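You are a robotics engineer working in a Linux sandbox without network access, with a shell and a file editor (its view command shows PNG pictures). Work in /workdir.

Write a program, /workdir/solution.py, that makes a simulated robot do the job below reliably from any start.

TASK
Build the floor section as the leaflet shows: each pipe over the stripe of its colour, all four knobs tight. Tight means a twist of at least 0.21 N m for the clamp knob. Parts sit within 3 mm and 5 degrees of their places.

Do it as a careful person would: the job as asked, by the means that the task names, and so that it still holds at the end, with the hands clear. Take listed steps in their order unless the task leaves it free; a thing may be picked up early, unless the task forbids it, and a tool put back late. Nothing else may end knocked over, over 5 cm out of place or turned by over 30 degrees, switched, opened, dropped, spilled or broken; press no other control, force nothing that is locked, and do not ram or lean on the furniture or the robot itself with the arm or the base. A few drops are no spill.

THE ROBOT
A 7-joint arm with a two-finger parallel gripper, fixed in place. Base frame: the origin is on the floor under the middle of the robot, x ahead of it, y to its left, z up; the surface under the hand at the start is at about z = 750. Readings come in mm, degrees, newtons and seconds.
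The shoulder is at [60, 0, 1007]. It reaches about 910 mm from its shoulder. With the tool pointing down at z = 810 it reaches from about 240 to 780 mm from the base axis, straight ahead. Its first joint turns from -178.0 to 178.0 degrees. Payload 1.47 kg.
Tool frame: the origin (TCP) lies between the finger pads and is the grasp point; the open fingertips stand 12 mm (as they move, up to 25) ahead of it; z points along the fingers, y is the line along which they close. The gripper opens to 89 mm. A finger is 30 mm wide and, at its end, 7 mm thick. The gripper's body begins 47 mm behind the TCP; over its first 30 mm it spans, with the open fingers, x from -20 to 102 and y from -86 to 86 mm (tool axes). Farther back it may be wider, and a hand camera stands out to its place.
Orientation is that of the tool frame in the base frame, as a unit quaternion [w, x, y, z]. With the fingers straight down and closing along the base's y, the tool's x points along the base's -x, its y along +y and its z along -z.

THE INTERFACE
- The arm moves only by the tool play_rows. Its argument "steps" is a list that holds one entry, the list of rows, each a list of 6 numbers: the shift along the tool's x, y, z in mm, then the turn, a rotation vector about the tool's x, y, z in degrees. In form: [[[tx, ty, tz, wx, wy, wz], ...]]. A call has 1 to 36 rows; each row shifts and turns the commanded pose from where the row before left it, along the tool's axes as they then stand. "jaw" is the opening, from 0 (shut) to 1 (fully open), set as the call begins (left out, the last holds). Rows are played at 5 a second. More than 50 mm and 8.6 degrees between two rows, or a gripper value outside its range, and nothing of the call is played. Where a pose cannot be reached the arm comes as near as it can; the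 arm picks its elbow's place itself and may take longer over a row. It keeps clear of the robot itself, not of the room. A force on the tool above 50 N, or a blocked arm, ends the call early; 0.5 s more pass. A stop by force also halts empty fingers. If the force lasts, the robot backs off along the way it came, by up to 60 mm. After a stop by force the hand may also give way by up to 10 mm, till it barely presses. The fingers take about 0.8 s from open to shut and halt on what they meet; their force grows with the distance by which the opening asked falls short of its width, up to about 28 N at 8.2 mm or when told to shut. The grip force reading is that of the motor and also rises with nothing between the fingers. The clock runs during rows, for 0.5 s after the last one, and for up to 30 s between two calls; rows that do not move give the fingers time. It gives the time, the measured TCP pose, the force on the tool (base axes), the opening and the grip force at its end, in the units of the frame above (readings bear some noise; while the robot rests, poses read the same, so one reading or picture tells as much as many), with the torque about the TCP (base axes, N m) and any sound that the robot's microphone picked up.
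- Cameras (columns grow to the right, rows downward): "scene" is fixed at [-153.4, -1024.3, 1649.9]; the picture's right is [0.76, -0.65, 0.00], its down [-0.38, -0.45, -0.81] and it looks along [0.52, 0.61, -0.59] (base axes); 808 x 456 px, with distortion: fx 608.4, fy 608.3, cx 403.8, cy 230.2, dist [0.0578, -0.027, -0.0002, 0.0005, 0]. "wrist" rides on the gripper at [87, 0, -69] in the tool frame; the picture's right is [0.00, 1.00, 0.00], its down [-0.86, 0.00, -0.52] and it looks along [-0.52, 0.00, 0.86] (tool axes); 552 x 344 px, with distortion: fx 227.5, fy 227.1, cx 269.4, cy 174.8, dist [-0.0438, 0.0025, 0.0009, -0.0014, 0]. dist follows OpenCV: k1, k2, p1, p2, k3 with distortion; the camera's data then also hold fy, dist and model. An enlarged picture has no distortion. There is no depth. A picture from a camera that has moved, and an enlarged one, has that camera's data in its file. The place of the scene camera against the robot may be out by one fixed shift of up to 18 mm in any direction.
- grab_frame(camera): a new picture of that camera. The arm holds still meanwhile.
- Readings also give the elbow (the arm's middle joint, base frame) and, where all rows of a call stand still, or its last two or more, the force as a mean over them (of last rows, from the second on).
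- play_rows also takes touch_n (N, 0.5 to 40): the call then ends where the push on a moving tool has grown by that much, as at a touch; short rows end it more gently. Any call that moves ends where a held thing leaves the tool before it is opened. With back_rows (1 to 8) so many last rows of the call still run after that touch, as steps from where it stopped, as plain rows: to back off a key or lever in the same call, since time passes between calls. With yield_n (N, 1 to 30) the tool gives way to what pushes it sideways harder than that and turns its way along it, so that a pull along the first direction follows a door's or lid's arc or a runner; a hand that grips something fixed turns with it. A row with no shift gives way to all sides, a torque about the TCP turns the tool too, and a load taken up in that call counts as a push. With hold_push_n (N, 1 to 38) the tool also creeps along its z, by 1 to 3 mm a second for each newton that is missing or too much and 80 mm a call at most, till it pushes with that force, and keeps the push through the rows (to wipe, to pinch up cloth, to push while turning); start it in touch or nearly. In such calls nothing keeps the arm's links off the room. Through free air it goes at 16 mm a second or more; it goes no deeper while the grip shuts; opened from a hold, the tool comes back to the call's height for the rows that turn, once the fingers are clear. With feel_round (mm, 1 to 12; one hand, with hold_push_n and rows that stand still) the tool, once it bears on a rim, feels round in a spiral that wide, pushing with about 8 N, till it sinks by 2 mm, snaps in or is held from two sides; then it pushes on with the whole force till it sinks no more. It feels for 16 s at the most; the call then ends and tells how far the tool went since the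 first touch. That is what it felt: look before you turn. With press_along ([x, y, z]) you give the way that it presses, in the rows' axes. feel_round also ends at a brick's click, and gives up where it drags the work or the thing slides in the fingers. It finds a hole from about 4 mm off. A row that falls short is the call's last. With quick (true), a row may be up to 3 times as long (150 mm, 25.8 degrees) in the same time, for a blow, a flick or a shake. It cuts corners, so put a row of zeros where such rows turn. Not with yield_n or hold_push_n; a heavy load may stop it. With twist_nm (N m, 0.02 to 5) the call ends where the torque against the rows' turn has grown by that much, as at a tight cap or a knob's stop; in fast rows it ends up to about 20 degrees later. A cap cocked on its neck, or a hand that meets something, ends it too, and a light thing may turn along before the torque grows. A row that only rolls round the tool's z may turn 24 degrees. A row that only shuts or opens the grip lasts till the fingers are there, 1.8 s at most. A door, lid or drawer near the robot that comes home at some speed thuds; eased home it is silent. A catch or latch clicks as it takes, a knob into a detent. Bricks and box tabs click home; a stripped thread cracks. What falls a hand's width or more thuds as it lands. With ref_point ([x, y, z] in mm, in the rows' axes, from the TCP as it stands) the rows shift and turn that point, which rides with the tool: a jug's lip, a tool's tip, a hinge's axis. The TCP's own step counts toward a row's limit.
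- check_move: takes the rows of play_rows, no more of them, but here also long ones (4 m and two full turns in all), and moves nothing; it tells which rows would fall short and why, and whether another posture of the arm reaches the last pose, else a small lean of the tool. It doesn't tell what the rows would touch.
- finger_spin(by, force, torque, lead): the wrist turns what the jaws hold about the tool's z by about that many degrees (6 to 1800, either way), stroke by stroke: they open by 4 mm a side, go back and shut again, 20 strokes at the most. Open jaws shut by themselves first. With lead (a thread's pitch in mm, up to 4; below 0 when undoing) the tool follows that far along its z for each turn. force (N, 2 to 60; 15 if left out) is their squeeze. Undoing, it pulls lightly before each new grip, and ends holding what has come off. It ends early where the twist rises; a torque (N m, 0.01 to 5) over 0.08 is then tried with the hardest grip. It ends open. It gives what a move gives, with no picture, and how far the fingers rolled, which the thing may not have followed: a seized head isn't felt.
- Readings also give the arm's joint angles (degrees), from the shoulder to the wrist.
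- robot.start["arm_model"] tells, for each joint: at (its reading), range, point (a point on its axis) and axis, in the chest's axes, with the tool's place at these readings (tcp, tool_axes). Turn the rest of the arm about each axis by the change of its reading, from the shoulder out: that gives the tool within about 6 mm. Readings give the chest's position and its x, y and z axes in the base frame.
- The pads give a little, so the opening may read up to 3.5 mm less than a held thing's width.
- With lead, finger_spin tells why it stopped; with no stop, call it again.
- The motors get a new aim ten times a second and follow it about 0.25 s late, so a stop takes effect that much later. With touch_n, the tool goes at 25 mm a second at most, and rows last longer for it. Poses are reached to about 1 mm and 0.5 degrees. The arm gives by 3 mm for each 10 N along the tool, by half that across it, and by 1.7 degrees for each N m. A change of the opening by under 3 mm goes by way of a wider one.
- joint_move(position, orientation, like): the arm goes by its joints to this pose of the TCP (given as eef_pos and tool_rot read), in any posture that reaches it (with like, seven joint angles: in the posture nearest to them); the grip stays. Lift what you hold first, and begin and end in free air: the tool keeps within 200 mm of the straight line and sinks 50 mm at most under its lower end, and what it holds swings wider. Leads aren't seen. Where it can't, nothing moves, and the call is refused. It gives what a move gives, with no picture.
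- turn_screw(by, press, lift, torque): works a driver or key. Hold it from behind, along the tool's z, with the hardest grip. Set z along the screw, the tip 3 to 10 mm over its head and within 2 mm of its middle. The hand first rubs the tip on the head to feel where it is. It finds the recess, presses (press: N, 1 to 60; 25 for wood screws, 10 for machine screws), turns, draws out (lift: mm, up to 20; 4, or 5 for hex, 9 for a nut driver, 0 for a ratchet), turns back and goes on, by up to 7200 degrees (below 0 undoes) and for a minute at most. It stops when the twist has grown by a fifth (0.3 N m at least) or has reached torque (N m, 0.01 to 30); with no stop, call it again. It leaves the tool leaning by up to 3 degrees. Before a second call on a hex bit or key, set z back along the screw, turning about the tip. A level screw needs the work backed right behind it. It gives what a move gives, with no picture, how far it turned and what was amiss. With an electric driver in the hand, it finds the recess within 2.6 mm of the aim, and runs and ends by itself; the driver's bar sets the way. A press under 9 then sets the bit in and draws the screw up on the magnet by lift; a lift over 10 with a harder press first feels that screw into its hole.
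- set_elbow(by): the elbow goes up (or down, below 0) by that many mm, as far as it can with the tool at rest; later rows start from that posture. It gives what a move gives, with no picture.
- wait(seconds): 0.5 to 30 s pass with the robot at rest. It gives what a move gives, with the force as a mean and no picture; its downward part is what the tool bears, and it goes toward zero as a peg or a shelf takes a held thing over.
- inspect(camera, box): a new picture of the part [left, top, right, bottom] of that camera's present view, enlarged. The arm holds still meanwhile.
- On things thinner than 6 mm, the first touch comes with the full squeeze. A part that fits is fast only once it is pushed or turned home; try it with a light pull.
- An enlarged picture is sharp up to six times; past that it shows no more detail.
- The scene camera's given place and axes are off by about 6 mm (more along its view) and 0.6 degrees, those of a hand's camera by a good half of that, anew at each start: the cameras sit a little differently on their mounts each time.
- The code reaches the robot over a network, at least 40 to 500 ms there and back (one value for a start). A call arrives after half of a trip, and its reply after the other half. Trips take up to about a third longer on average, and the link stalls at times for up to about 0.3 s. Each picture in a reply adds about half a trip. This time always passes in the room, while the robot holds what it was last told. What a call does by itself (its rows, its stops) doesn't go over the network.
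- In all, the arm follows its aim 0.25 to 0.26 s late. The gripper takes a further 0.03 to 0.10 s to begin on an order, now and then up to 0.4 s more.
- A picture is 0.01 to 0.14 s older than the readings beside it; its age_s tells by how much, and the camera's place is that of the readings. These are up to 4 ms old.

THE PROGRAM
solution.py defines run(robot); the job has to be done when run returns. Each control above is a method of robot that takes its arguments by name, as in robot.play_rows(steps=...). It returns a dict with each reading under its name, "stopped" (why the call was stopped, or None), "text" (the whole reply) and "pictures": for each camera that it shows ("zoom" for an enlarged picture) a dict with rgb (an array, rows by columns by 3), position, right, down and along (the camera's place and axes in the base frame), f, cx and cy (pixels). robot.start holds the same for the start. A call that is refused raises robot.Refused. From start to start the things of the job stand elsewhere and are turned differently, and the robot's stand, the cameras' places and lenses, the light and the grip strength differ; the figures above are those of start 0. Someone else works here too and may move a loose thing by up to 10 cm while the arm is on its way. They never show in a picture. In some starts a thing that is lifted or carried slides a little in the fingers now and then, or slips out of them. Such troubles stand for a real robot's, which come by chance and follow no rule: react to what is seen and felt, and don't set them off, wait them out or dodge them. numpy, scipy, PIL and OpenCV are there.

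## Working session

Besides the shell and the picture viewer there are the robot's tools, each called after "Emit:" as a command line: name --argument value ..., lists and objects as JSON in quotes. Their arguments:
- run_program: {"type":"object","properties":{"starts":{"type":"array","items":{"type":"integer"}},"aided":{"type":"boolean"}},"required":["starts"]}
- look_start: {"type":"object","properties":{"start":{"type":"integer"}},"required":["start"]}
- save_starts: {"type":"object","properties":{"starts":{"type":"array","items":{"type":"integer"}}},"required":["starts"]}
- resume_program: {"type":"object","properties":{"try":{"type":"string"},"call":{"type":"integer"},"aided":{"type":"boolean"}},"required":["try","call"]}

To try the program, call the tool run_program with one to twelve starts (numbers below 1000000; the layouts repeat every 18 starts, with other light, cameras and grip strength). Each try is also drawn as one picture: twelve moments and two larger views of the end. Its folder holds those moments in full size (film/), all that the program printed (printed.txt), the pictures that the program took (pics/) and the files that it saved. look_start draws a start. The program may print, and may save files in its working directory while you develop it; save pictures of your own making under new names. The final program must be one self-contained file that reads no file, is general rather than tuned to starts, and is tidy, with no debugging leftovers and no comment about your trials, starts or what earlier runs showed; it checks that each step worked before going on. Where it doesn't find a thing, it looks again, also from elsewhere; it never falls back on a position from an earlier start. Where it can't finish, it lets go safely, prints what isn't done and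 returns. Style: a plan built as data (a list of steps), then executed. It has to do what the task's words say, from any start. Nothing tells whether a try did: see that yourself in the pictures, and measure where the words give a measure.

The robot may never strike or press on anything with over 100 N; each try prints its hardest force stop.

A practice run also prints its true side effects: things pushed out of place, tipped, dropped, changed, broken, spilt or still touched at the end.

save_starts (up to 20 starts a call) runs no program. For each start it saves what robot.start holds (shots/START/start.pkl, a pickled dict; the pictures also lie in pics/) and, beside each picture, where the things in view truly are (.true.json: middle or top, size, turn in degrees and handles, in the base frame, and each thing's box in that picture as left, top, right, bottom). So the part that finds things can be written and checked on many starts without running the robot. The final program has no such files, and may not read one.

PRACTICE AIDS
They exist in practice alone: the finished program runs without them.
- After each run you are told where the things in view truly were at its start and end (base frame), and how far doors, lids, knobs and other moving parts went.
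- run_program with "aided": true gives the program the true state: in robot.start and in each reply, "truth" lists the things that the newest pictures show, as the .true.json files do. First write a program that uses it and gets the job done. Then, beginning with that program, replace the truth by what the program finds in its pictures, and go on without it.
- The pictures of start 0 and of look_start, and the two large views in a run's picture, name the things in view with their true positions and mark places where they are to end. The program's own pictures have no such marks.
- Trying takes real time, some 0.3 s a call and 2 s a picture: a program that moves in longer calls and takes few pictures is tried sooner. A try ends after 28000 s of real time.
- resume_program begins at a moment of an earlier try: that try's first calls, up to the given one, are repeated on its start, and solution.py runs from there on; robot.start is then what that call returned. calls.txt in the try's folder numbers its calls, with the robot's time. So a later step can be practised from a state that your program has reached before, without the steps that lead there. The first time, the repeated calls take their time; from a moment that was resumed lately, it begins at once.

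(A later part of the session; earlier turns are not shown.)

Emit:
run_program --starts '[120,121,122,123,124,125,126,127,128,129,130,131]'

```text
start 120: the program ran to its end; ended at 1661 s after 606 calls; force stops 0; side effects: none; picture: runs/038_start120/film.png
truly, at the start (base frame, mm): floor section base middle [496.0, 69.0, 808.0], turned -97.0 degrees; fluted dowel middle [470.0, 477.0, 770.0], turned 142.0 degrees; fluted dowel middle [275.0, 312.0, 770.0], turned -142.0 degrees; fluted dowel middle [311.0, 242.0, 770.0], turned -108.0 degrees; fluted dowel middle [262.0, 247.0, 770.0], turned -107.0 degrees; fluted dowel middle [251.0, 67.0, 770.0], turned 128.0 degrees; fluted dowel middle [272.0, 562.0, 770.0], turned 9.0 degrees; notched joist middle [509.0, 288.0, 781.0], turned -90.0 degrees; pipe guard middle [398.0, -429.0, 759.0], turned -36.0 degrees; notched joist middle [560.0, 362.0, 781.0], turned -82.0 degrees; pipe guard middle [544.0, -359.0, 759.0], turned -177.0 degrees; notched joist middle [592.0, 436.0, 781.0], turned -87.0 degrees; pipe guard middle [691.0, -354.0, 759.0], turned 27.0 degrees; red pipe middle [300.0, 55.0, 766.0], turned -90.0 degrees; blue pipe middle [346.0, 55.0, 766.0], turned -90.0 degrees; floor batten middle [447.0, -161.0, 759.0], turned -2.0 degrees
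truly, at the end (base frame, mm): floor section base middle [496.0, 68.0, 808.0], turned -97.0 degrees; notched joist middle [511.0, 192.0, 807.0], turned -97.0 degrees; pipe guard middle [481.0, -55.0, 832.0], turned 84.0 degrees; notched joist middle [496.0, 68.0, 807.0], turned -97.0 degrees; pipe guard middle [511.0, 192.0, 832.0], turned -97.0 degrees; notched joist middle [482.0, -56.0, 807.0], turned -97.0 degrees; pipe guard middle [496.0, 68.0, 832.0], turned 83.0 degrees; red pipe middle [479.0, 70.0, 830.0], turned -97.0 degrees; blue pipe middle [514.0, 66.0, 830.0], turned -97.0 degrees; floor batten middle [563.0, 60.0, 848.0], turned 83.0 degrees; floor batten middle [429.0, 77.0, 848.0], turned 83.0 degrees; clamp knob middle [571.0, 120.0, 867.0], turned 122.0 degrees; clamp knob middle [556.0, 1.0, 867.0], turned -53.0 degrees; clamp knob middle [421.0, 17.0, 867.0], turned -160.0 degrees; clamp knob middle [436.0, 136.0, 867.0], turned -10.0 degrees; leaflet middle [746.0, 51.0, 883.0], turned -95.0 degrees
survey the table: done
fit dowel 1: done
fit dowel 2: done
fit dowel 3: done
fit dowel 4: done
fit dowel 5: done
fit dowel 6: done
fit joist 1: done
fit joist 2: done
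fit joist 3: done
fit red pipe 1: done
fit blue pipe 1: done
fit guard 1: done
fit guard 2: done
fit guard 3: done
inspect pipes and guards: done
fit batten 1: done
fit batten 2: done
fit knob 1: done
fit knob 2: done
fit knob 3: done
fit knob 4: done
tighten knob 1: done
tighten knob 2: done
tighten knob 3: done
tighten knob 4: done
inspect the section: done
The floor section is built.

start 121: the program ran to its end; ended at 1714 s after 634 calls; force stops 0; side effects: none; picture: runs/038_start121/film.png
truly, at the start (base frame, mm): floor section base middle [517.0, 32.0, 808.0], turned -87.0 degrees; fluted dowel middle [256.0, 426.0, 770.0], turned 38.0 degrees; fluted dowel middle [392.0, 203.0, 770.0], turned 96.0 degrees; fluted dowel middle [428.0, 507.0, 770.0], turned 120.0 degrees; fluted dowel middle [684.0, 272.0, 770.0], turned 36.0 degrees; fluted dowel middle [470.0, 374.0, 770.0], turned -16.0 degrees; fluted dowel middle [277.0, 371.0, 770.0], turned 78.0 degrees; notched joist middle [515.0, 237.0, 781.0], turned -89.0 degrees; pipe guard middle [656.0, -469.0, 759.0], turned 91.0 degrees; notched joist middle [515.0, 315.0, 781.0], turned -92.0 degrees; pipe guard middle [391.0, -384.0, 759.0], turned -89.0 degrees; notched joist middle [686.0, 433.0, 781.0], turned -24.0 degrees; pipe guard middle [577.0, -393.0, 759.0], turned 100.0 degrees; red pipe middle [290.0, 31.0, 766.0], turned -91.0 degrees; blue pipe middle [336.0, 30.0, 766.0], turned -91.0 degrees; floor batten middle [466.0, -213.0, 759.0], turned -2.0 degrees
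truly, at the end (base frame, mm): floor section base middle [517.0, 31.0, 808.0], turned -88.0 degrees; notched joist middle [512.0, 156.0, 807.0], turned -88.0 degrees; pipe guard middle [522.0, -92.0, 832.0], turned 93.0 degrees; notched joist middle [517.0, 32.0, 807.0], turned -87.0 degrees; pipe guard middle [518.0, 31.0, 832.0], turned -87.0 degrees; notched joist middle [522.0, -93.0, 807.0], turned -87.0 degrees; pipe guard middle [511.0, 156.0, 832.0], turned 92.0 degrees; red pipe middle [499.0, 31.0, 830.0], turned -88.0 degrees; blue pipe middle [535.0, 32.0, 830.0], turned 92.0 degrees; floor batten middle [584.0, 35.0, 848.0], turned 92.0 degrees; floor batten middle [449.0, 29.0, 848.0], turned 92.0 degrees; clamp knob middle [451.0, -31.0, 867.0], turned -43.0 degrees; clamp knob middle [587.0, -26.0, 867.0], turned 9.0 degrees; clamp knob middle [582.0, 94.0, 867.0], turned -142.0 degrees; clamp knob middle [446.0, 89.0, 867.0], turned 1.0 degrees; leaflet middle [745.0, 22.0, 883.0], turned -94.0 degrees
survey the table: done
fit dowel 1: done
fit dowel 2: done
fit dowel 3: done
fit dowel 4: done
fit dowel 5: done
fit dowel 6: done
fit joist 1: done
fit joist 2: done
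fit joist 3: done
fit red pipe 1: done
fit blue pipe 1: done
fit guard 1: done
fit guard 2: done
fit guard 3: done
inspect pipes and guards: done
fit batten 1: stopped in row 7: the held thing left the tool; the commanded pose is now the measured one
fit batten 1: done
fit batten 2: the fingers closed to 0 mm, not to 50
fit batten 2: done
fit knob 1: done
fit knob 2: done
fit knob 3: done
fit knob 4: done
tighten knob 1: done
tighten knob 2: done
tighten knob 3: done
tighten knob 4: done
inspect the section: done
The floor section is built.

start 122: the program ran to its end; ended at 1668 s after 668 calls; force stops 0; side effects: none; picture: runs/038_start122/film.png
truly, at the start (base frame, mm): floor section base middle [477.0, -50.0, 808.0], turned -91.0 degrees; fluted dowel middle [332.0, 157.0, 770.0], turned -22.0 degrees; fluted dowel middle [293.0, 417.0, 770.0], turned 21.0 degrees; fluted dowel middle [295.0, 148.0, 770.0], turned 174.0 degrees; fluted dowel middle [307.0, 373.0, 770.0], turned -44.0 degrees; fluted dowel middle [427.0, 132.0, 770.0], turned -49.0 degrees; fluted dowel middle [196.0, 208.0, 770.0], turned 27.0 degrees; notched joist middle [465.0, 187.0, 781.0], turned -89.0 degrees; pipe guard middle [278.0, -446.0, 759.0], turned -145.0 degrees; notched joist middle [533.0, 253.0, 781.0], turned -93.0 degrees; pipe guard middle [493.0, -435.0, 759.0], turned 72.0 degrees; notched joist middle [551.0, 375.0, 781.0], turned -91.0 degrees; pipe guard middle [554.0, -530.0, 759.0], turned 1.0 degrees; red pipe middle [240.0, -50.0, 766.0], turned -91.0 degrees; blue pipe middle [286.0, -50.0, 766.0], turned -91.0 degrees; floor batten middle [381.0, -261.0, 759.0], turned -3.0 degrees
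truly, at the end (base frame, mm): floor section base middle [476.0, -51.0, 808.0], turned -91.0 degrees; notched joist middle [478.0, 74.0, 807.0], turned -91.0 degrees; pipe guard middle [476.0, -51.0, 832.0], turned 89.0 degrees; notched joist middle [476.0, -51.0, 807.0], turned -91.0 degrees; pipe guard middle [477.0, 74.0, 832.0], turned 89.0 degrees; notched joist middle [475.0, -176.0, 807.0], turned -91.0 degrees; pipe guard middle [475.0, -176.0, 832.0], turned 90.0 degrees; red pipe middle [458.0, -51.0, 830.0], turned -91.0 degrees; blue pipe middle [495.0, -51.0, 830.0], turned -91.0 degrees; floor batten middle [544.0, -51.0, 848.0], turned -91.0 degrees; floor batten middle [408.0, -50.0, 848.0], turned -90.0 degrees; clamp knob middle [408.0, 10.0, 867.0], turned -129.0 degrees; clamp knob middle [544.0, 8.0, 867.0], turned 59.0 degrees; clamp knob middle [543.0, -111.0, 867.0], turned -149.0 degrees; clamp knob middle [407.0, -110.0, 867.0], turned -177.0 degrees; leaflet middle [692.0, -59.0, 883.0], turned -90.0 degrees
survey the table: done
fit dowel 1: done
fit dowel 2: done
fit dowel 3: done
fit dowel 4: done
fit dowel 5: done
fit dowel 6: done
fit joist 1: done
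fit joist 2: done
fit joist 3: done
fit red pipe 1: done
fit blue pipe 1: done
fit guard 1: done
fit guard 2: stopped in row 2: the held thing left the tool; the commanded pose is now the measured one
while getting clear: the part is not to be seen in its place
fit guard 2: done
fit guard 3: done
inspect pipes and guards: done
fit batten 1: done
fit batten 2: done
fit knob 1: done
fit knob 2: done
fit knob 3: done
fit knob 4: done
tighten knob 1: done
tighten knob 2: done
tighten knob 3: done
tighten knob 4: done
inspect the section: done
The floor section is built.

start 123: the program ran to its end; ended at 1574 s after 618 calls; force stops 0; side effects: none; picture: runs/038_start123/film.png
truly, at the start (base frame, mm): floor section base middle [445.0, 57.0, 808.0], turned -87.0 degrees; fluted dowel middle [637.0, 434.0, 770.0], turned -23.0 degrees; fluted dowel middle [381.0, 243.0, 770.0], turned 139.0 degrees; fluted dowel middle [256.0, 490.0, 770.0], turned 101.0 degrees; fluted dowel middle [218.0, 291.0, 770.0], turned -33.0 degrees; fluted dowel middle [382.0, 518.0, 770.0], turned -162.0 degrees; fluted dowel middle [300.0, 547.0, 770.0], turned -87.0 degrees; notched joist middle [458.0, 296.0, 781.0], turned -87.0 degrees; pipe guard middle [242.0, -290.0, 759.0], turned 8.0 degrees; notched joist middle [531.0, 379.0, 781.0], turned -86.0 degrees; pipe guard middle [309.0, -411.0, 759.0], turned -45.0 degrees; notched joist middle [465.0, 443.0, 781.0], turned -89.0 degrees; pipe guard middle [596.0, -341.0, 759.0], turned -168.0 degrees; red pipe middle [246.0, 78.0, 766.0], turned -85.0 degrees; blue pipe middle [292.0, 82.0, 766.0], turned -85.0 degrees; floor batten middle [370.0, -152.0, 759.0], turned -1.0 degrees
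truly, at the end (base frame, mm): floor section base middle [445.0, 57.0, 808.0], turned -88.0 degrees; notched joist middle [440.0, 183.0, 807.0], turned -88.0 degrees; pipe guard middle [440.0, 182.0, 832.0], turned 93.0 degrees; notched joist middle [445.0, 58.0, 807.0], turned -88.0 degrees; pipe guard middle [450.0, -67.0, 832.0], turned 92.0 degrees; notched joist middle [450.0, -67.0, 807.0], turned -88.0 degrees; pipe guard middle [445.0, 58.0, 832.0], turned -87.0 degrees; red pipe middle [428.0, 57.0, 830.0], turned -88.0 degrees; blue pipe middle [464.0, 59.0, 830.0], turned 93.0 degrees; floor batten middle [377.0, 55.0, 848.0], turned 92.0 degrees; floor batten middle [513.0, 61.0, 848.0], turned -88.0 degrees; clamp knob middle [510.0, 120.0, 867.0], turned 141.0 degrees; clamp knob middle [515.0, 0.0, 867.0], turned 170.0 degrees; clamp knob middle [374.0, 115.0, 867.0], turned -154.0 degrees; clamp knob middle [379.0, -5.0, 867.0], turned -38.0 degrees; leaflet middle [680.0, 82.0, 883.0], turned -90.0 degrees
survey the table: done
fit dowel 1: done
fit dowel 2: done
fit dowel 3: done
fit dowel 4: done
fit dowel 5: done
fit dowel 6: done
fit joist 1: done
fit joist 2: done
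fit joist 3: done
fit red pipe 1: done
fit blue pipe 1: done
fit guard 1: done
fit guard 2: done
fit guard 3: done
inspect pipes and guards: done
fit batten 1: done
fit batten 2: done
fit knob 1: done
fit knob 2: done
fit knob 3: done
fit knob 4: done
tighten knob 1: done
tighten knob 2: done
tighten knob 3: done
tighten knob 4: done
inspect the section: done
The floor section is built.

start 124: the program ran to its end; ended at 1941 s after 651 calls; force stops 0; side effects: none; picture: runs/038_start124/film.png
truly, at the start (base frame, mm): floor section base middle [496.0, 20.0, 808.0], turned -95.0 degrees; fluted dowel middle [360.0, 252.0, 755.0], turned 141.0 degrees; fluted dowel middle [474.0, 469.0, 770.0], turned -111.0 degrees; fluted dowel middle [428.0, 302.0, 770.0], turned 139.0 degrees; fluted dowel middle [456.0, 512.0, 770.0], turned 120.0 degrees; fluted dowel middle [377.0, 239.0, 770.0], turned 179.0 degrees; fluted dowel middle [272.0, 202.0, 770.0], turned -175.0 degrees; notched joist middle [567.0, 225.0, 781.0], turned 94.0 degrees; pipe guard middle [385.0, -462.0, 759.0], turned 50.0 degrees; notched joist middle [618.0, 294.0, 781.0], turned -90.0 degrees; pipe guard middle [521.0, -414.0, 759.0], turned 140.0 degrees; notched joist middle [466.0, 351.0, 781.0], turned -92.0 degrees; pipe guard middle [715.0, -392.0, 759.0], turned 137.0 degrees; red pipe middle [306.0, 17.0, 766.0], turned -90.0 degrees; blue pipe middle [352.0, 17.0, 766.0], turned -90.0 degrees; floor batten middle [450.0, -200.0, 759.0], turned 2.0 degrees
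truly, at the end (base frame, mm): floor section base middle [496.0, 22.0, 808.0], turned -95.0 degrees; notched joist middle [507.0, 147.0, 807.0], turned 85.0 degrees; pipe guard middle [495.0, 23.0, 832.0], turned 85.0 degrees; notched joist middle [496.0, 22.0, 807.0], turned -95.0 degrees; pipe guard middle [506.0, 146.0, 832.0], turned -95.0 degrees; notched joist middle [485.0, -103.0, 807.0], turned -95.0 degrees; pipe guard middle [485.0, -102.0, 832.0], turned 85.0 degrees; red pipe middle [478.0, 26.0, 830.0], turned -95.0 degrees; blue pipe middle [515.0, 23.0, 830.0], turned -95.0 degrees; floor batten middle [429.0, 28.0, 848.0], turned 85.0 degrees; floor batten middle [563.0, 17.0, 848.0], turned 85.0 degrees; clamp knob middle [569.0, 76.0, 867.0], turned -146.0 degrees; clamp knob middle [423.0, -32.0, 867.0], turned -57.0 degrees; clamp knob middle [433.0, 88.0, 867.0], turned 154.0 degrees; clamp knob middle [558.0, -44.0, 867.0], turned 172.0 degrees; leaflet middle [748.0, -35.0, 883.0], turned -94.0 degrees
survey the table: done
fit dowel 1: done
fit dowel 2: done
fit dowel 3: done
fit dowel 4: done
fit dowel 5: done
fit dowel 6: done
fit joist 1: done
fit joist 2: done
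fit joist 3: done
fit red pipe 1: done
fit blue pipe 1: done
fit guard 1: done
fit guard 2: done
fit guard 3: done
inspect pipes and guards: done
fit batten 1: done
fit batten 2: done
fit knob 1: done
fit knob 2: done
fit knob 3: done
fit knob 4: done
tighten knob 1: done
tighten knob 2: done
tighten knob 3: done
tighten knob 4: done
inspect the section: done
The floor section is built.

start 125: the program ran to its end; ended at 1877 s after 779 calls; force stops 0; side effects: none; picture: runs/038_start125/film.png
truly, at the start (base frame, mm): floor section base middle [537.0, 48.0, 808.0], turned -93.0 degrees; fluted dowel middle [268.0, 279.0, 770.0], turned -70.0 degrees; fluted dowel middle [390.0, 514.0, 770.0], turned 83.0 degrees; fluted dowel middle [304.0, 239.0, 770.0], turned -89.0 degrees; fluted dowel middle [473.0, 410.0, 770.0], turned -121.0 degrees; fluted dowel middle [443.0, 502.0, 770.0], turned -154.0 degrees; fluted dowel middle [349.0, 504.0, 770.0], turned -49.0 degrees; notched joist middle [514.0, 258.0, 781.0], turned -87.0 degrees; pipe guard middle [327.0, -281.0, 759.0], turned 16.0 degrees; notched joist middle [546.0, 353.0, 781.0], turned -93.0 degrees; pipe guard middle [507.0, -428.0, 759.0], turned 88.0 degrees; notched joist middle [561.0, 503.0, 781.0], turned -16.0 degrees; pipe guard middle [562.0, -359.0, 759.0], turned -89.0 degrees; red pipe middle [337.0, 46.0, 766.0], turned -82.0 degrees; blue pipe middle [383.0, 52.0, 766.0], turned -82.0 degrees; floor batten middle [434.0, -171.0, 759.0], turned 0.0 degrees
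truly, at the end (base frame, mm): floor section base middle [537.0, 48.0, 808.0], turned -93.0 degrees; notched joist middle [544.0, 173.0, 807.0], turned -93.0 degrees; pipe guard middle [530.0, -77.0, 832.0], turned 87.0 degrees; notched joist middle [537.0, 47.0, 807.0], turned -93.0 degrees; pipe guard middle [538.0, 47.0, 832.0], turned 87.0 degrees; notched joist middle [531.0, -78.0, 807.0], turned 87.0 degrees; pipe guard middle [543.0, 173.0, 832.0], turned -93.0 degrees; red pipe middle [520.0, 50.0, 830.0], turned -93.0 degrees; blue pipe middle [556.0, 47.0, 830.0], turned -93.0 degrees; floor batten middle [605.0, 44.0, 848.0], turned 87.0 degrees; floor batten middle [469.0, 52.0, 848.0], turned 87.0 degrees; clamp knob middle [608.0, 104.0, 867.0], turned -144.0 degrees; clamp knob middle [602.0, -16.0, 867.0], turned 76.0 degrees; clamp knob middle [466.0, -9.0, 867.0], turned 67.0 degrees; clamp knob middle [472.0, 111.0, 867.0], turned -7.0 degrees; leaflet middle [753.0, 72.0, 883.0], turned -89.0 degrees
survey the table: done
fit dowel 1: done
fit dowel 2: done
fit dowel 3: done
fit dowel 4: done
fit dowel 5: done
fit dowel 6: done
fit joist 1: stopped in row 8: the held thing left the tool; the commanded pose is now the measured one
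fit joist 1: done
fit joist 2: done
fit joist 3: done
fit red pipe 1: done
fit blue pipe 1: done
fit guard 1: stopped in row 8: the held thing left the tool; the commanded pose is now the measured one
fit guard 1: done
fit guard 2: stopped in row 6: the held thing left the tool; the commanded pose is now the measured one
fit guard 2: done
fit guard 3: stopped in row 8: the held thing left the tool; the commanded pose is now the measured one
fit guard 3: done
inspect pipes and guards: done
fit batten 1: done
fit batten 2: done
fit knob 1: done
fit knob 2: done
fit knob 3: done
fit knob 4: done
tighten knob 1: done
tighten knob 2: done
tighten knob 3: done
tighten knob 4: done
inspect the section: done
The floor section is built.

start 126: the program ran to its end; ended at 1666 s after 614 calls; force stops 0; side effects: none; picture: runs/038_start126/film.png
truly, at the start (base frame, mm): floor section base middle [568.0, -47.0, 808.0], turned -85.0 degrees; fluted dowel middle [420.0, 187.0, 770.0], turned 3.0 degrees; fluted dowel middle [442.0, 423.0, 770.0], turned -107.0 degrees; fluted dowel middle [760.0, 332.0, 770.0], turned -59.0 degrees; fluted dowel middle [492.0, 447.0, 770.0], turned 45.0 degrees; fluted dowel middle [474.0, 250.0, 770.0], turned 153.0 degrees; fluted dowel middle [555.0, 413.0, 770.0], turned -50.0 degrees; notched joist middle [542.0, 167.0, 781.0], turned -86.0 degrees; pipe guard middle [486.0, -413.0, 759.0], turned -95.0 degrees; notched joist middle [643.0, 257.0, 781.0], turned 78.0 degrees; pipe guard middle [647.0, -545.0, 759.0], turned 123.0 degrees; notched joist middle [615.0, 341.0, 781.0], turned -92.0 degrees; pipe guard middle [468.0, -507.0, 759.0], turned 6.0 degrees; red pipe middle [350.0, -45.0, 766.0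], turned -90.0 degrees; blue pipe middle [396.0, -45.0, 766.0], turned -90.0 degrees; floor batten middle [516.0, -256.0, 759.0], turned -4.0 degrees
truly, at the end (base frame, mm): floor section base middle [568.0, -47.0, 808.0], turned -85.0 degrees; notched joist middle [558.0, 78.0, 807.0], turned -85.0 degrees; pipe guard middle [558.0, 78.0, 832.0], turned -85.0 degrees; notched joist middle [568.0, -47.0, 807.0], turned 95.0 degrees; pipe guard middle [579.0, -171.0, 832.0], turned 95.0 degrees; notched joist middle [578.0, -171.0, 807.0], turned -85.0 degrees; pipe guard middle [567.0, -47.0, 832.0], turned 94.0 degrees; red pipe middle [550.0, -48.0, 830.0], turned -85.0 degrees; blue pipe middle [585.0, -46.0, 830.0], turned -85.0 degrees; floor batten middle [500.0, -53.0, 848.0], turned -85.0 degrees; floor batten middle [635.0, -42.0, 848.0], turned -85.0 degrees; clamp knob middle [641.0, -101.0, 867.0], turned -86.0 degrees; clamp knob middle [631.0, 18.0, 867.0], turned 61.0 degrees; clamp knob middle [505.0, -113.0, 867.0], turned 154.0 degrees; clamp knob middle [495.0, 7.0, 867.0], turned -111.0 degrees; leaflet middle [802.0, -33.0, 883.0], turned -89.0 degrees
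survey the table: done
fit dowel 1: done
fit dowel 2: done
fit dowel 3: done
fit dowel 4: done
fit dowel 5: done
fit dowel 6: done
fit joist 1: done
fit joist 2: done
fit joist 3: done
fit red pipe 1: done
fit blue pipe 1: done
fit guard 1: done
fit guard 2: done
fit guard 3: done
inspect pipes and guards: done
fit batten 1: done
fit batten 2: done
fit knob 1: done
fit knob 2: done
fit knob 3: done
fit knob 4: done
tighten knob 1: done
tighten knob 2: done
tighten knob 3: done
tighten knob 4: done
inspect the section: done
The floor section is built.

start 127: the program ran to its end; ended at 1625 s after 645 calls; force stops 0; side effects: none; picture: runs/038_start127/film.png
truly, at the start (base frame, mm): floor section base middle [499.0, -110.0, 808.0], turned 90.0 degrees; fluted dowel middle [217.0, 127.0, 770.0], turned -100.0 degrees; fluted dowel middle [294.0, 356.0, 770.0], turned -5.0 degrees; fluted dowel middle [376.0, -116.0, 770.0], turned -79.0 degrees; fluted dowel middle [336.0, -18.0, 770.0], turned 15.0 degrees; fluted dowel middle [301.0, 428.0, 770.0], turned -19.0 degrees; fluted dowel middle [229.0, 275.0, 770.0], turned 160.0 degrees; notched joist middle [409.0, 128.0, 781.0], turned -85.0 degrees; pipe guard middle [664.0, -425.0, 759.0], turned -81.0 degrees; notched joist middle [471.0, 223.0, 781.0], turned -89.0 degrees; pipe guard middle [413.0, -502.0, 759.0], turned 62.0 degrees; notched joist middle [539.0, 390.0, 781.0], turned -42.0 degrees; pipe guard middle [279.0, -508.0, 759.0], turned 137.0 degrees; red pipe middle [250.0, -95.0, 766.0], turned -90.0 degrees; blue pipe middle [296.0, -95.0, 766.0], turned -90.0 degrees; floor batten middle [415.0, -303.0, 759.0], turned 0.0 degrees
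truly, at the end (base frame, mm): floor section base middle [498.0, -110.0, 808.0], turned 90.0 degrees; notched joist middle [497.0, -235.0, 807.0], turned -90.0 degrees; pipe guard middle [498.0, -235.0, 832.0], turned -90.0 degrees; notched joist middle [498.0, -110.0, 807.0], turned -90.0 degrees; pipe guard middle [496.0, -110.0, 832.0], turned 90.0 degrees; notched joist middle [498.0, 15.0, 807.0], turned -90.0 degrees; pipe guard middle [499.0, 14.0, 832.0], turned -90.0 degrees; red pipe middle [516.0, -110.0, 830.0], turned -90.0 degrees; blue pipe middle [479.0, -110.0, 830.0], turned -90.0 degrees; floor batten middle [566.0, -111.0, 848.0], turned 90.0 degrees; floor batten middle [430.0, -110.0, 848.0], turned -90.0 degrees; clamp knob middle [566.0, -170.0, 867.0], turned 26.0 degrees; clamp knob middle [566.0, -50.0, 867.0], turned -51.0 degrees; clamp knob middle [430.0, -170.0, 867.0], turned 69.0 degrees; clamp knob middle [430.0, -50.0, 867.0], turned 57.0 degrees; leaflet middle [707.0, -85.0, 883.0], turned -90.0 degrees
survey the table: done
fit dowel 1: done
fit dowel 2: done
fit dowel 3: done
fit dowel 4: done
fit dowel 5: done
fit dowel 6: done
fit joist 1: done
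fit joist 2: the hand touched something 26 mm above the grip
fit joist 2: done
fit joist 3: done
fit red pipe 1: done
fit blue pipe 1: done
fit guard 1: done
fit guard 2: done
fit guard 3: done
inspect pipes and guards: done
fit batten 1: done
fit batten 2: done
fit knob 1: done
fit knob 2: done
fit knob 3: done
fit knob 4: done
tighten knob 1: done
tighten knob 2: done
tighten knob 3: done
tighten knob 4: done
inspect the section: done
The floor section is built.

start 128: the program ran to its end; ended at 1832 s after 717 calls; force stops 0; side effects: none; picture: runs/038_start128/film.png
truly, at the start (base frame, mm): floor section base middle [444.0, 74.0, 808.0], turned -83.0 degrees; fluted dowel middle [217.0, 221.0, 770.0], turned -33.0 degrees; fluted dowel middle [361.0, 332.0, 770.0], turned -45.0 degrees; fluted dowel middle [342.0, 377.0, 770.0], turned 73.0 degrees; fluted dowel middle [248.0, 247.0, 770.0], turned 27.0 degrees; fluted dowel middle [501.0, 539.0, 770.0], turned -37.0 degrees; fluted dowel middle [348.0, 437.0, 770.0], turned 111.0 degrees; notched joist middle [460.0, 278.0, 781.0], turned -89.0 degrees; pipe guard middle [312.0, -421.0, 759.0], turned 144.0 degrees; notched joist middle [554.0, 348.0, 781.0], turned -90.0 degrees; pipe guard middle [464.0, -402.0, 759.0], turned 13.0 degrees; notched joist middle [479.0, 422.0, 781.0], turned -97.0 degrees; pipe guard middle [733.0, -341.0, 759.0], turned 58.0 degrees; red pipe middle [250.0, 55.0, 766.0], turned -90.0 degrees; blue pipe middle [296.0, 55.0, 766.0], turned -90.0 degrees; floor batten middle [396.0, -149.0, 759.0], turned 0.0 degrees
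truly, at the end (base frame, mm): floor section base middle [444.0, 74.0, 808.0], turned -83.0 degrees; notched joist middle [429.0, 199.0, 807.0], turned -83.0 degrees; pipe guard middle [444.0, 75.0, 832.0], turned -83.0 degrees; notched joist middle [444.0, 75.0, 807.0], turned -83.0 degrees; pipe guard middle [459.0, -51.0, 832.0], turned -83.0 degrees; notched joist middle [459.0, -50.0, 807.0], turned -83.0 degrees; pipe guard middle [429.0, 199.0, 832.0], turned 97.0 degrees; red pipe middle [426.0, 71.0, 830.0], turned -83.0 degrees; blue pipe middle [461.0, 77.0, 830.0], turned 97.0 degrees; floor batten middle [376.0, 67.0, 848.0], turned 97.0 degrees; floor batten middle [512.0, 82.0, 848.0], turned 97.0 degrees; clamp knob middle [504.0, 142.0, 867.0], turned 156.0 degrees; clamp knob middle [519.0, 23.0, 867.0], turned -163.0 degrees; clamp knob middle [369.0, 125.0, 867.0], turned 42.0 degrees; clamp knob middle [384.0, 6.0, 867.0], turned -108.0 degrees; leaflet middle [687.0, 60.0, 883.0], turned -89.0 degrees
survey the table: done
fit dowel 1: done
fit dowel 2: done
fit dowel 3: done
fit dowel 4: done
fit dowel 5: done
fit dowel 6: done
fit joist 1: done
fit joist 2: the hand touched something 26 mm above the grip
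fit joist 2: done
fit joist 3: done
fit red pipe 1: done
fit blue pipe 1: done
fit guard 1: stopped in row 9: the held thing left the tool; the commanded pose is now the measured one
fit guard 1: done
fit guard 2: done
fit guard 3: done
inspect pipes and guards: done
fit batten 1: done
fit batten 2: done
fit knob 1: done
fit knob 2: done
fit knob 3: done
fit knob 4: done
tighten knob 1: done
tighten knob 2: done
tighten knob 3: done
tighten knob 4: done
inspect the section: done
The floor section is built.

start 129: the program ran to its end; ended at 1673 s after 625 calls; force stops 0; side effects: none; picture: runs/038_start129/film.png
truly, at the start (base frame, mm): floor section base middle [438.0, 15.0, 808.0], turned -92.0 degrees; fluted dowel middle [330.0, 264.0, 770.0], turned -110.0 degrees; fluted dowel middle [583.0, 216.0, 770.0], turned -6.0 degrees; fluted dowel middle [480.0, 467.0, 770.0], turned -130.0 degrees; fluted dowel middle [327.0, 198.0, 770.0], turned -124.0 degrees; fluted dowel middle [195.0, 81.0, 770.0], turned -130.0 degrees; fluted dowel middle [297.0, 331.0, 770.0], turned -53.0 degrees; notched joist middle [453.0, 229.0, 781.0], turned -82.0 degrees; pipe guard middle [319.0, -439.0, 759.0], turned -103.0 degrees; notched joist middle [609.0, 484.0, 781.0], turned -74.0 degrees; pipe guard middle [438.0, -398.0, 759.0], turned -91.0 degrees; notched joist middle [501.0, 387.0, 781.0], turned -82.0 degrees; pipe guard middle [613.0, -382.0, 759.0], turned 22.0 degrees; red pipe middle [244.0, 9.0, 766.0], turned -93.0 degrees; blue pipe middle [290.0, 6.0, 766.0], turned -93.0 degrees; floor batten middle [370.0, -202.0, 759.0], turned 0.0 degrees
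truly, at the end (base frame, mm): floor section base middle [438.0, 16.0, 808.0], turned -92.0 degrees; notched joist middle [442.0, 140.0, 807.0], turned -92.0 degrees; pipe guard middle [433.0, -109.0, 832.0], turned -92.0 degrees; notched joist middle [433.0, -109.0, 807.0], turned 88.0 degrees; pipe guard middle [442.0, 141.0, 832.0], turned -92.0 degrees; notched joist middle [438.0, 16.0, 807.0], turned -92.0 degrees; pipe guard middle [438.0, 16.0, 832.0], turned 88.0 degrees; red pipe middle [419.0, 17.0, 830.0], turned -92.0 degrees; blue pipe middle [455.0, 14.0, 830.0], turned -92.0 degrees; floor batten middle [370.0, 19.0, 848.0], turned -92.0 degrees; floor batten middle [505.0, 12.0, 848.0], turned 88.0 degrees; clamp knob middle [372.0, 78.0, 867.0], turned 82.0 degrees; clamp knob middle [503.0, -47.0, 867.0], turned 13.0 degrees; clamp knob middle [508.0, 73.0, 867.0], turned -3.0 degrees; clamp knob middle [367.0, -42.0, 867.0], turned -155.0 degrees; leaflet middle [694.0, -32.0, 883.0], turned -93.0 degrees
survey the table: done
fit dowel 1: done
fit dowel 2: done
fit dowel 3: done
fit dowel 4: done
fit dowel 5: done
fit dowel 6: done
fit joist 1: done
fit joist 2: done
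fit joist 3: done
fit red pipe 1: done
fit blue pipe 1: done
fit guard 1: done
fit guard 2: done
fit guard 3: done
inspect pipes and guards: done
fit batten 1: done
fit batten 2: done
fit knob 1: done
fit knob 2: done
fit knob 3: done
fit knob 4: done
tighten knob 1: done
tighten knob 2: done
tighten knob 3: done
tighten knob 4: done
inspect the section: done
The floor section is built.

start 130: the program ran to its end; ended at 1911 s after 788 calls; force stops 0; side effects: none; picture: runs/038_start130/film.png
truly, at the start (base frame, mm): floor section base middle [427.0, 64.0, 808.0], turned -90.0 degrees; fluted dowel middle [218.0, 304.0, 770.0], turned -35.0 degrees; fluted dowel middle [237.0, 521.0, 770.0], turned -123.0 degrees; fluted dowel middle [213.0, 352.0, 770.0], turned -49.0 degrees; fluted dowel middle [285.0, 483.0, 770.0], turned -7.0 degrees; fluted dowel middle [222.0, 558.0, 770.0], turned -79.0 degrees; fluted dowel middle [556.0, 185.0, 770.0], turned 16.0 degrees; notched joist middle [465.0, 287.0, 781.0], turned -89.0 degrees; pipe guard middle [290.0, -358.0, 759.0], turned -163.0 degrees; notched joist middle [486.0, 349.0, 781.0], turned -86.0 degrees; pipe guard middle [383.0, -415.0, 759.0], turned 170.0 degrees; notched joist middle [510.0, 488.0, 781.0], turned 76.0 degrees; pipe guard middle [637.0, -359.0, 759.0], turned 57.0 degrees; red pipe middle [205.0, -45.0, 758.0], turned -92.0 degrees; blue pipe middle [296.0, 55.0, 766.0], turned -90.0 degrees; floor batten middle [413.0, -165.0, 759.0], turned 1.0 degrees
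truly, at the end (base frame, mm): floor section base middle [427.0, 64.0, 808.0], turned -90.0 degrees; notched joist middle [427.0, 189.0, 807.0], turned -90.0 degrees; pipe guard middle [428.0, 188.0, 832.0], turned -90.0 degrees; notched joist middle [427.0, 64.0, 807.0], turned -90.0 degrees; pipe guard middle [427.0, 63.0, 832.0], turned -90.0 degrees; notched joist middle [428.0, -61.0, 807.0], turned 90.0 degrees; pipe guard middle [427.0, -61.0, 832.0], turned -90.0 degrees; red pipe middle [410.0, 63.0, 830.0], turned 90.0 degrees; blue pipe middle [445.0, 63.0, 830.0], turned -90.0 degrees; floor batten middle [360.0, 64.0, 848.0], turned 90.0 degrees; floor batten middle [495.0, 63.0, 848.0], turned 90.0 degrees; clamp knob middle [359.0, 4.0, 867.0], turned 74.0 degrees; clamp knob middle [495.0, 124.0, 867.0], turned -49.0 degrees; clamp knob middle [495.0, 4.0, 867.0], turned -103.0 degrees; clamp knob middle [359.0, 124.0, 867.0], turned -80.0 degrees; pipe rest middle [273.0, 55.0, 757.0], turned -90.0 degrees
survey the table: done
fit dowel 1: done
fit dowel 2: done
fit dowel 3: done
fit dowel 4: done
fit dowel 5: done
fit dowel 6: done
fit joist 1: done
fit joist 2: done
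fit joist 3: done
fit red pipe 1: done
fit blue pipe 1: done
fit guard 1: stopped in row 8: the held thing left the tool; the commanded pose is now the measured one
fit guard 1: done
fit guard 2: stopped in row 7: the held thing left the tool; the commanded pose is now the measured one
fit guard 2: stopped in row 6: the held thing left the tool; the commanded pose is now the measured one
fit guard 2: done
fit guard 3: done
inspect pipes and guards: done
fit batten 1: done
fit batten 2: done
fit knob 1: done
fit knob 2: done
fit knob 3: done
fit knob 4: done
tighten knob 1: done
tighten knob 2: done
tighten knob 3: done
tighten knob 4: done
inspect the section: done
The floor section is built.

start 131: the program ran to its end; ended at 1549 s after 635 calls; force stops 0; side effects: none; picture: runs/038_start131/film.png
truly, at the start (base frame, mm): floor section base middle [547.0, 16.0, 808.0], turned 84.0 degrees; fluted dowel middle [441.0, 403.0, 770.0], turned 50.0 degrees; fluted dowel middle [360.0, 467.0, 770.0], turned 119.0 degrees; fluted dowel middle [399.0, 448.0, 770.0], turned -105.0 degrees; fluted dowel middle [436.0, 375.0, 770.0], turned -16.0 degrees; fluted dowel middle [421.0, 342.0, 770.0], turned -25.0 degrees; fluted dowel middle [371.0, 545.0, 770.0], turned 75.0 degrees; notched joist middle [577.0, 221.0, 781.0], turned -92.0 degrees; pipe guard middle [656.0, -397.0, 759.0], turned -63.0 degrees; notched joist middle [618.0, 311.0, 781.0], turned 97.0 degrees; pipe guard middle [519.0, -359.0, 759.0], turned -30.0 degrees; notched joist middle [565.0, 393.0, 781.0], turned -89.0 degrees; pipe guard middle [731.0, -266.0, 759.0], turned -35.0 degrees; red pipe middle [341.0, 8.0, 766.0], turned -84.0 degrees; blue pipe middle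 [387.0, 12.0, 766.0], turned -84.0 degrees; floor batten middle [488.0, -233.0, 759.0], turned 5.0 degrees
truly, at the end (base frame, mm): floor section base middle [548.0, 16.0, 808.0], turned 83.0 degrees; notched joist middle [534.0, -108.0, 807.0], turned -97.0 degrees; pipe guard middle [548.0, 15.0, 832.0], turned -96.0 degrees; notched joist middle [548.0, 16.0, 807.0], turned 84.0 degrees; pipe guard middle [534.0, -108.0, 832.0], turned 83.0 degrees; notched joist middle [562.0, 140.0, 807.0], turned -97.0 degrees; pipe guard middle [561.0, 140.0, 832.0], turned -97.0 degrees; red pipe middle [566.0, 14.0, 830.0], turned 84.0 degrees; blue pipe middle [530.0, 17.0, 830.0], turned -96.0 degrees; floor batten middle [480.0, 24.0, 848.0], turned 84.0 degrees; floor batten middle [616.0, 9.0, 848.0], turned 83.0 degrees; clamp knob middle [622.0, 68.0, 867.0], turned -86.0 degrees; clamp knob middle [473.0, -36.0, 867.0], turned 176.0 degrees; clamp knob middle [608.0, -51.0, 867.0], turned -71.0 degrees; clamp knob middle [487.0, 83.0, 867.0], turned 105.0 degrees; leaflet middle [799.0, 40.0, 883.0], turned -88.0 degrees
survey the table: done
fit dowel 1: done
fit dowel 2: done
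fit dowel 3: done
fit dowel 4: done
fit dowel 5: done
fit dowel 6: done
fit joist 1: done
fit joist 2: done
fit joist 3: done
fit red pipe 1: done
fit blue pipe 1: done
fit guard 1: done
fit guard 2: done
fit guard 3: done
inspect pipes and guards: done
fit batten 1: done
fit batten 2: done
fit knob 1: done
fit knob 2: done
fit knob 3: done
fit knob 4: done
tighten knob 1: done
tighten knob 2: done
tighten knob 3: done
tighten knob 4: done
inspect the section: done
The floor section is built.
```

```bash
cd /workdir && cmp solution.py data/solution_clean_v032.py && echo same && wc -l solution.py && ls runs | tail -15 && ls runs/038_start125 && head -60 solution.py
```

```text
same
2593 solution.py
035_start108
036_start108
037_start108
038_start120
038_start121
038_start122
038_start123
038_start124
038_start125
038_start126
038_start127
038_start128
038_start129
038_start130
038_start131
calls.txt
film
film.png
pics
printed.txt
solution.py
"""Builds the floor section: dowels, joists, pipes, guards, battens and clamp knobs.

The plan is a list of steps (leaflet_plan), which Builder carries out: it calibrates the hand
camera on the base and surveys the table, seats and checks each part, and tightens the knobs.
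Lengths are mm, angles degrees.
"""
import collections
import copy
import functools
import itertools
import math
import time
from dataclasses import dataclass, field

import cv2
import numpy as np
from scipy.ndimage import gaussian_filter
from scipy.optimize import least_squares
from scipy.spatial import ConvexHull
from scipy.spatial.transform import Rotation

UP = np.array([0.0, 0.0, 1.0])


class Trouble(Exception):
    """An attempt went wrong; the message says what was seen or felt."""


# ----------------------------------------------------------------------------- geometry

def frame(position=(0, 0, 0), rotation=np.eye(3)):
    result = np.eye(4)
    result[:3, :3], result[:3, 3] = rotation, position
    return result


def turn(vector):
    """The rotation matrix of a rotation vector in degrees."""
    return cv2.Rodrigues(np.radians(np.asarray(vector, float)))[0]


def turns(vectors):
    """The same for an array of vectors."""
    return Rotation.from_rotvec(vectors.reshape(-1, 3), degrees=True).as_matrix().reshape(vectors.shape + (3,))


def turn_of(rotation):
    return Rotation.from_matrix(rotation).as_rotvec(degrees=True)


def level(position, yaw=0.0):
    return frame(position, turn([0, 0, yaw]))


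def pointing(heading, tilt=0.0):
    """Tool axes: fingers down, camera toward `heading`, leaning by `tilt` toward the camera."""
    return turn([0, 0, heading]) @ np.diag([1.0, -1.0, -1.0]) @ turn([0, tilt, 0])


def shifted(pose, vector):
```

View /workdir/runs/038_start125/film.png

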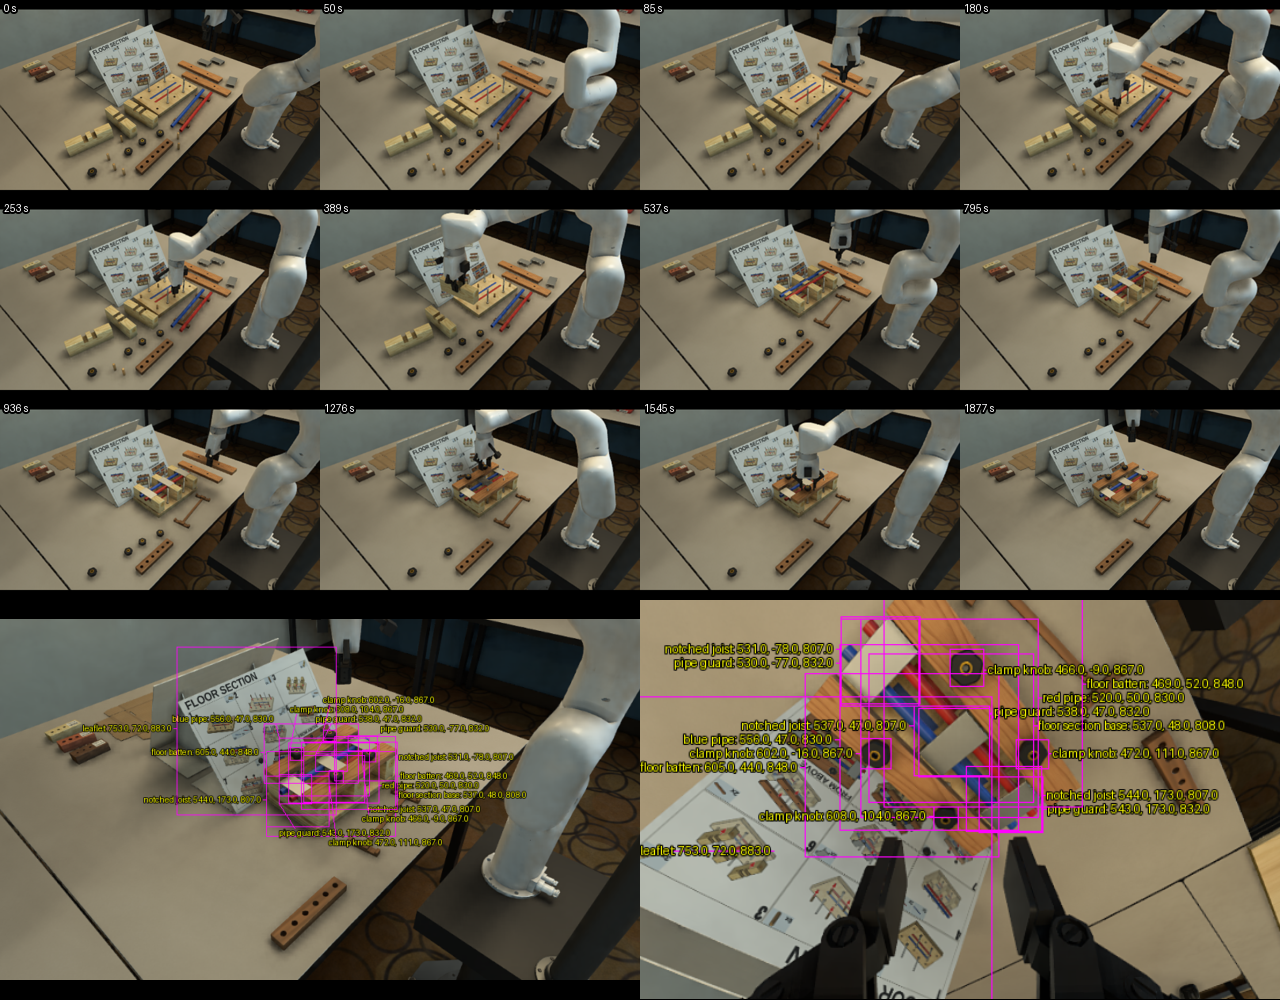

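```bash
cd /workdir && cat runs/038_start124/printed.txt | tail -50; echo ------; for k in 120 121 122 123 124 125 126 127 128 129 130 131; do echo "== $k"; tail -2 runs/038_start$k/printed.txt; done; ls runs/038_start124/film | tail; ls runs/038_start124/pics | tail -4; tail -5 runs/038_start124/calls.txt
```

```text
survey the table: done
fit dowel 1: done
fit dowel 2: done
fit dowel 3: done
fit dowel 4: done
fit dowel 5: done
fit dowel 6: done
fit joist 1: done
fit joist 2: done
fit joist 3: done
fit red pipe 1: done
fit blue pipe 1: done
fit guard 1: done
fit guard 2: done
fit guard 3: done
inspect pipes and guards: done
fit batten 1: done
fit batten 2: done
fit knob 1: done
fit knob 2: done
fit knob 3: done
fit knob 4: done
tighten knob 1: done
tighten knob 2: done
tighten knob 3: done
tighten knob 4: done
inspect the section: done
The floor section is built.
------
== 120
inspect the section: done
The floor section is built.
== 121
inspect the section: done
The floor section is built.
== 122
inspect the section: done
The floor section is built.
== 123
inspect the section: done
The floor section is built.
== 124
inspect the section: done
The floor section is built.
== 125
inspect the section: done
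The floor section is built.
== 126
inspect the section: done
The floor section is built.
== 127
inspect the section: done
The floor section is built.
== 128
inspect the section: done
The floor section is built.
== 129
inspect the section: done
The floor section is built.
== 130
inspect the section: done
The floor section is built.
== 131
inspect the section: done
The floor section is built.
02_94s.png
03_171s.png
04_279s.png
05_388s.png
06_599s.png
07_824s.png
08_1024s.png
09_1308s.png
10_1690s.png
11_1941s.png
709_zoom.json
709_zoom.png
711_zoom.json
711_zoom.png
647 1931.6 s play_rows
648 1932.1 s inspect
649 1936.2 s play_rows
650 1936.7 s inspect
651 1940.2 s play_rows
```

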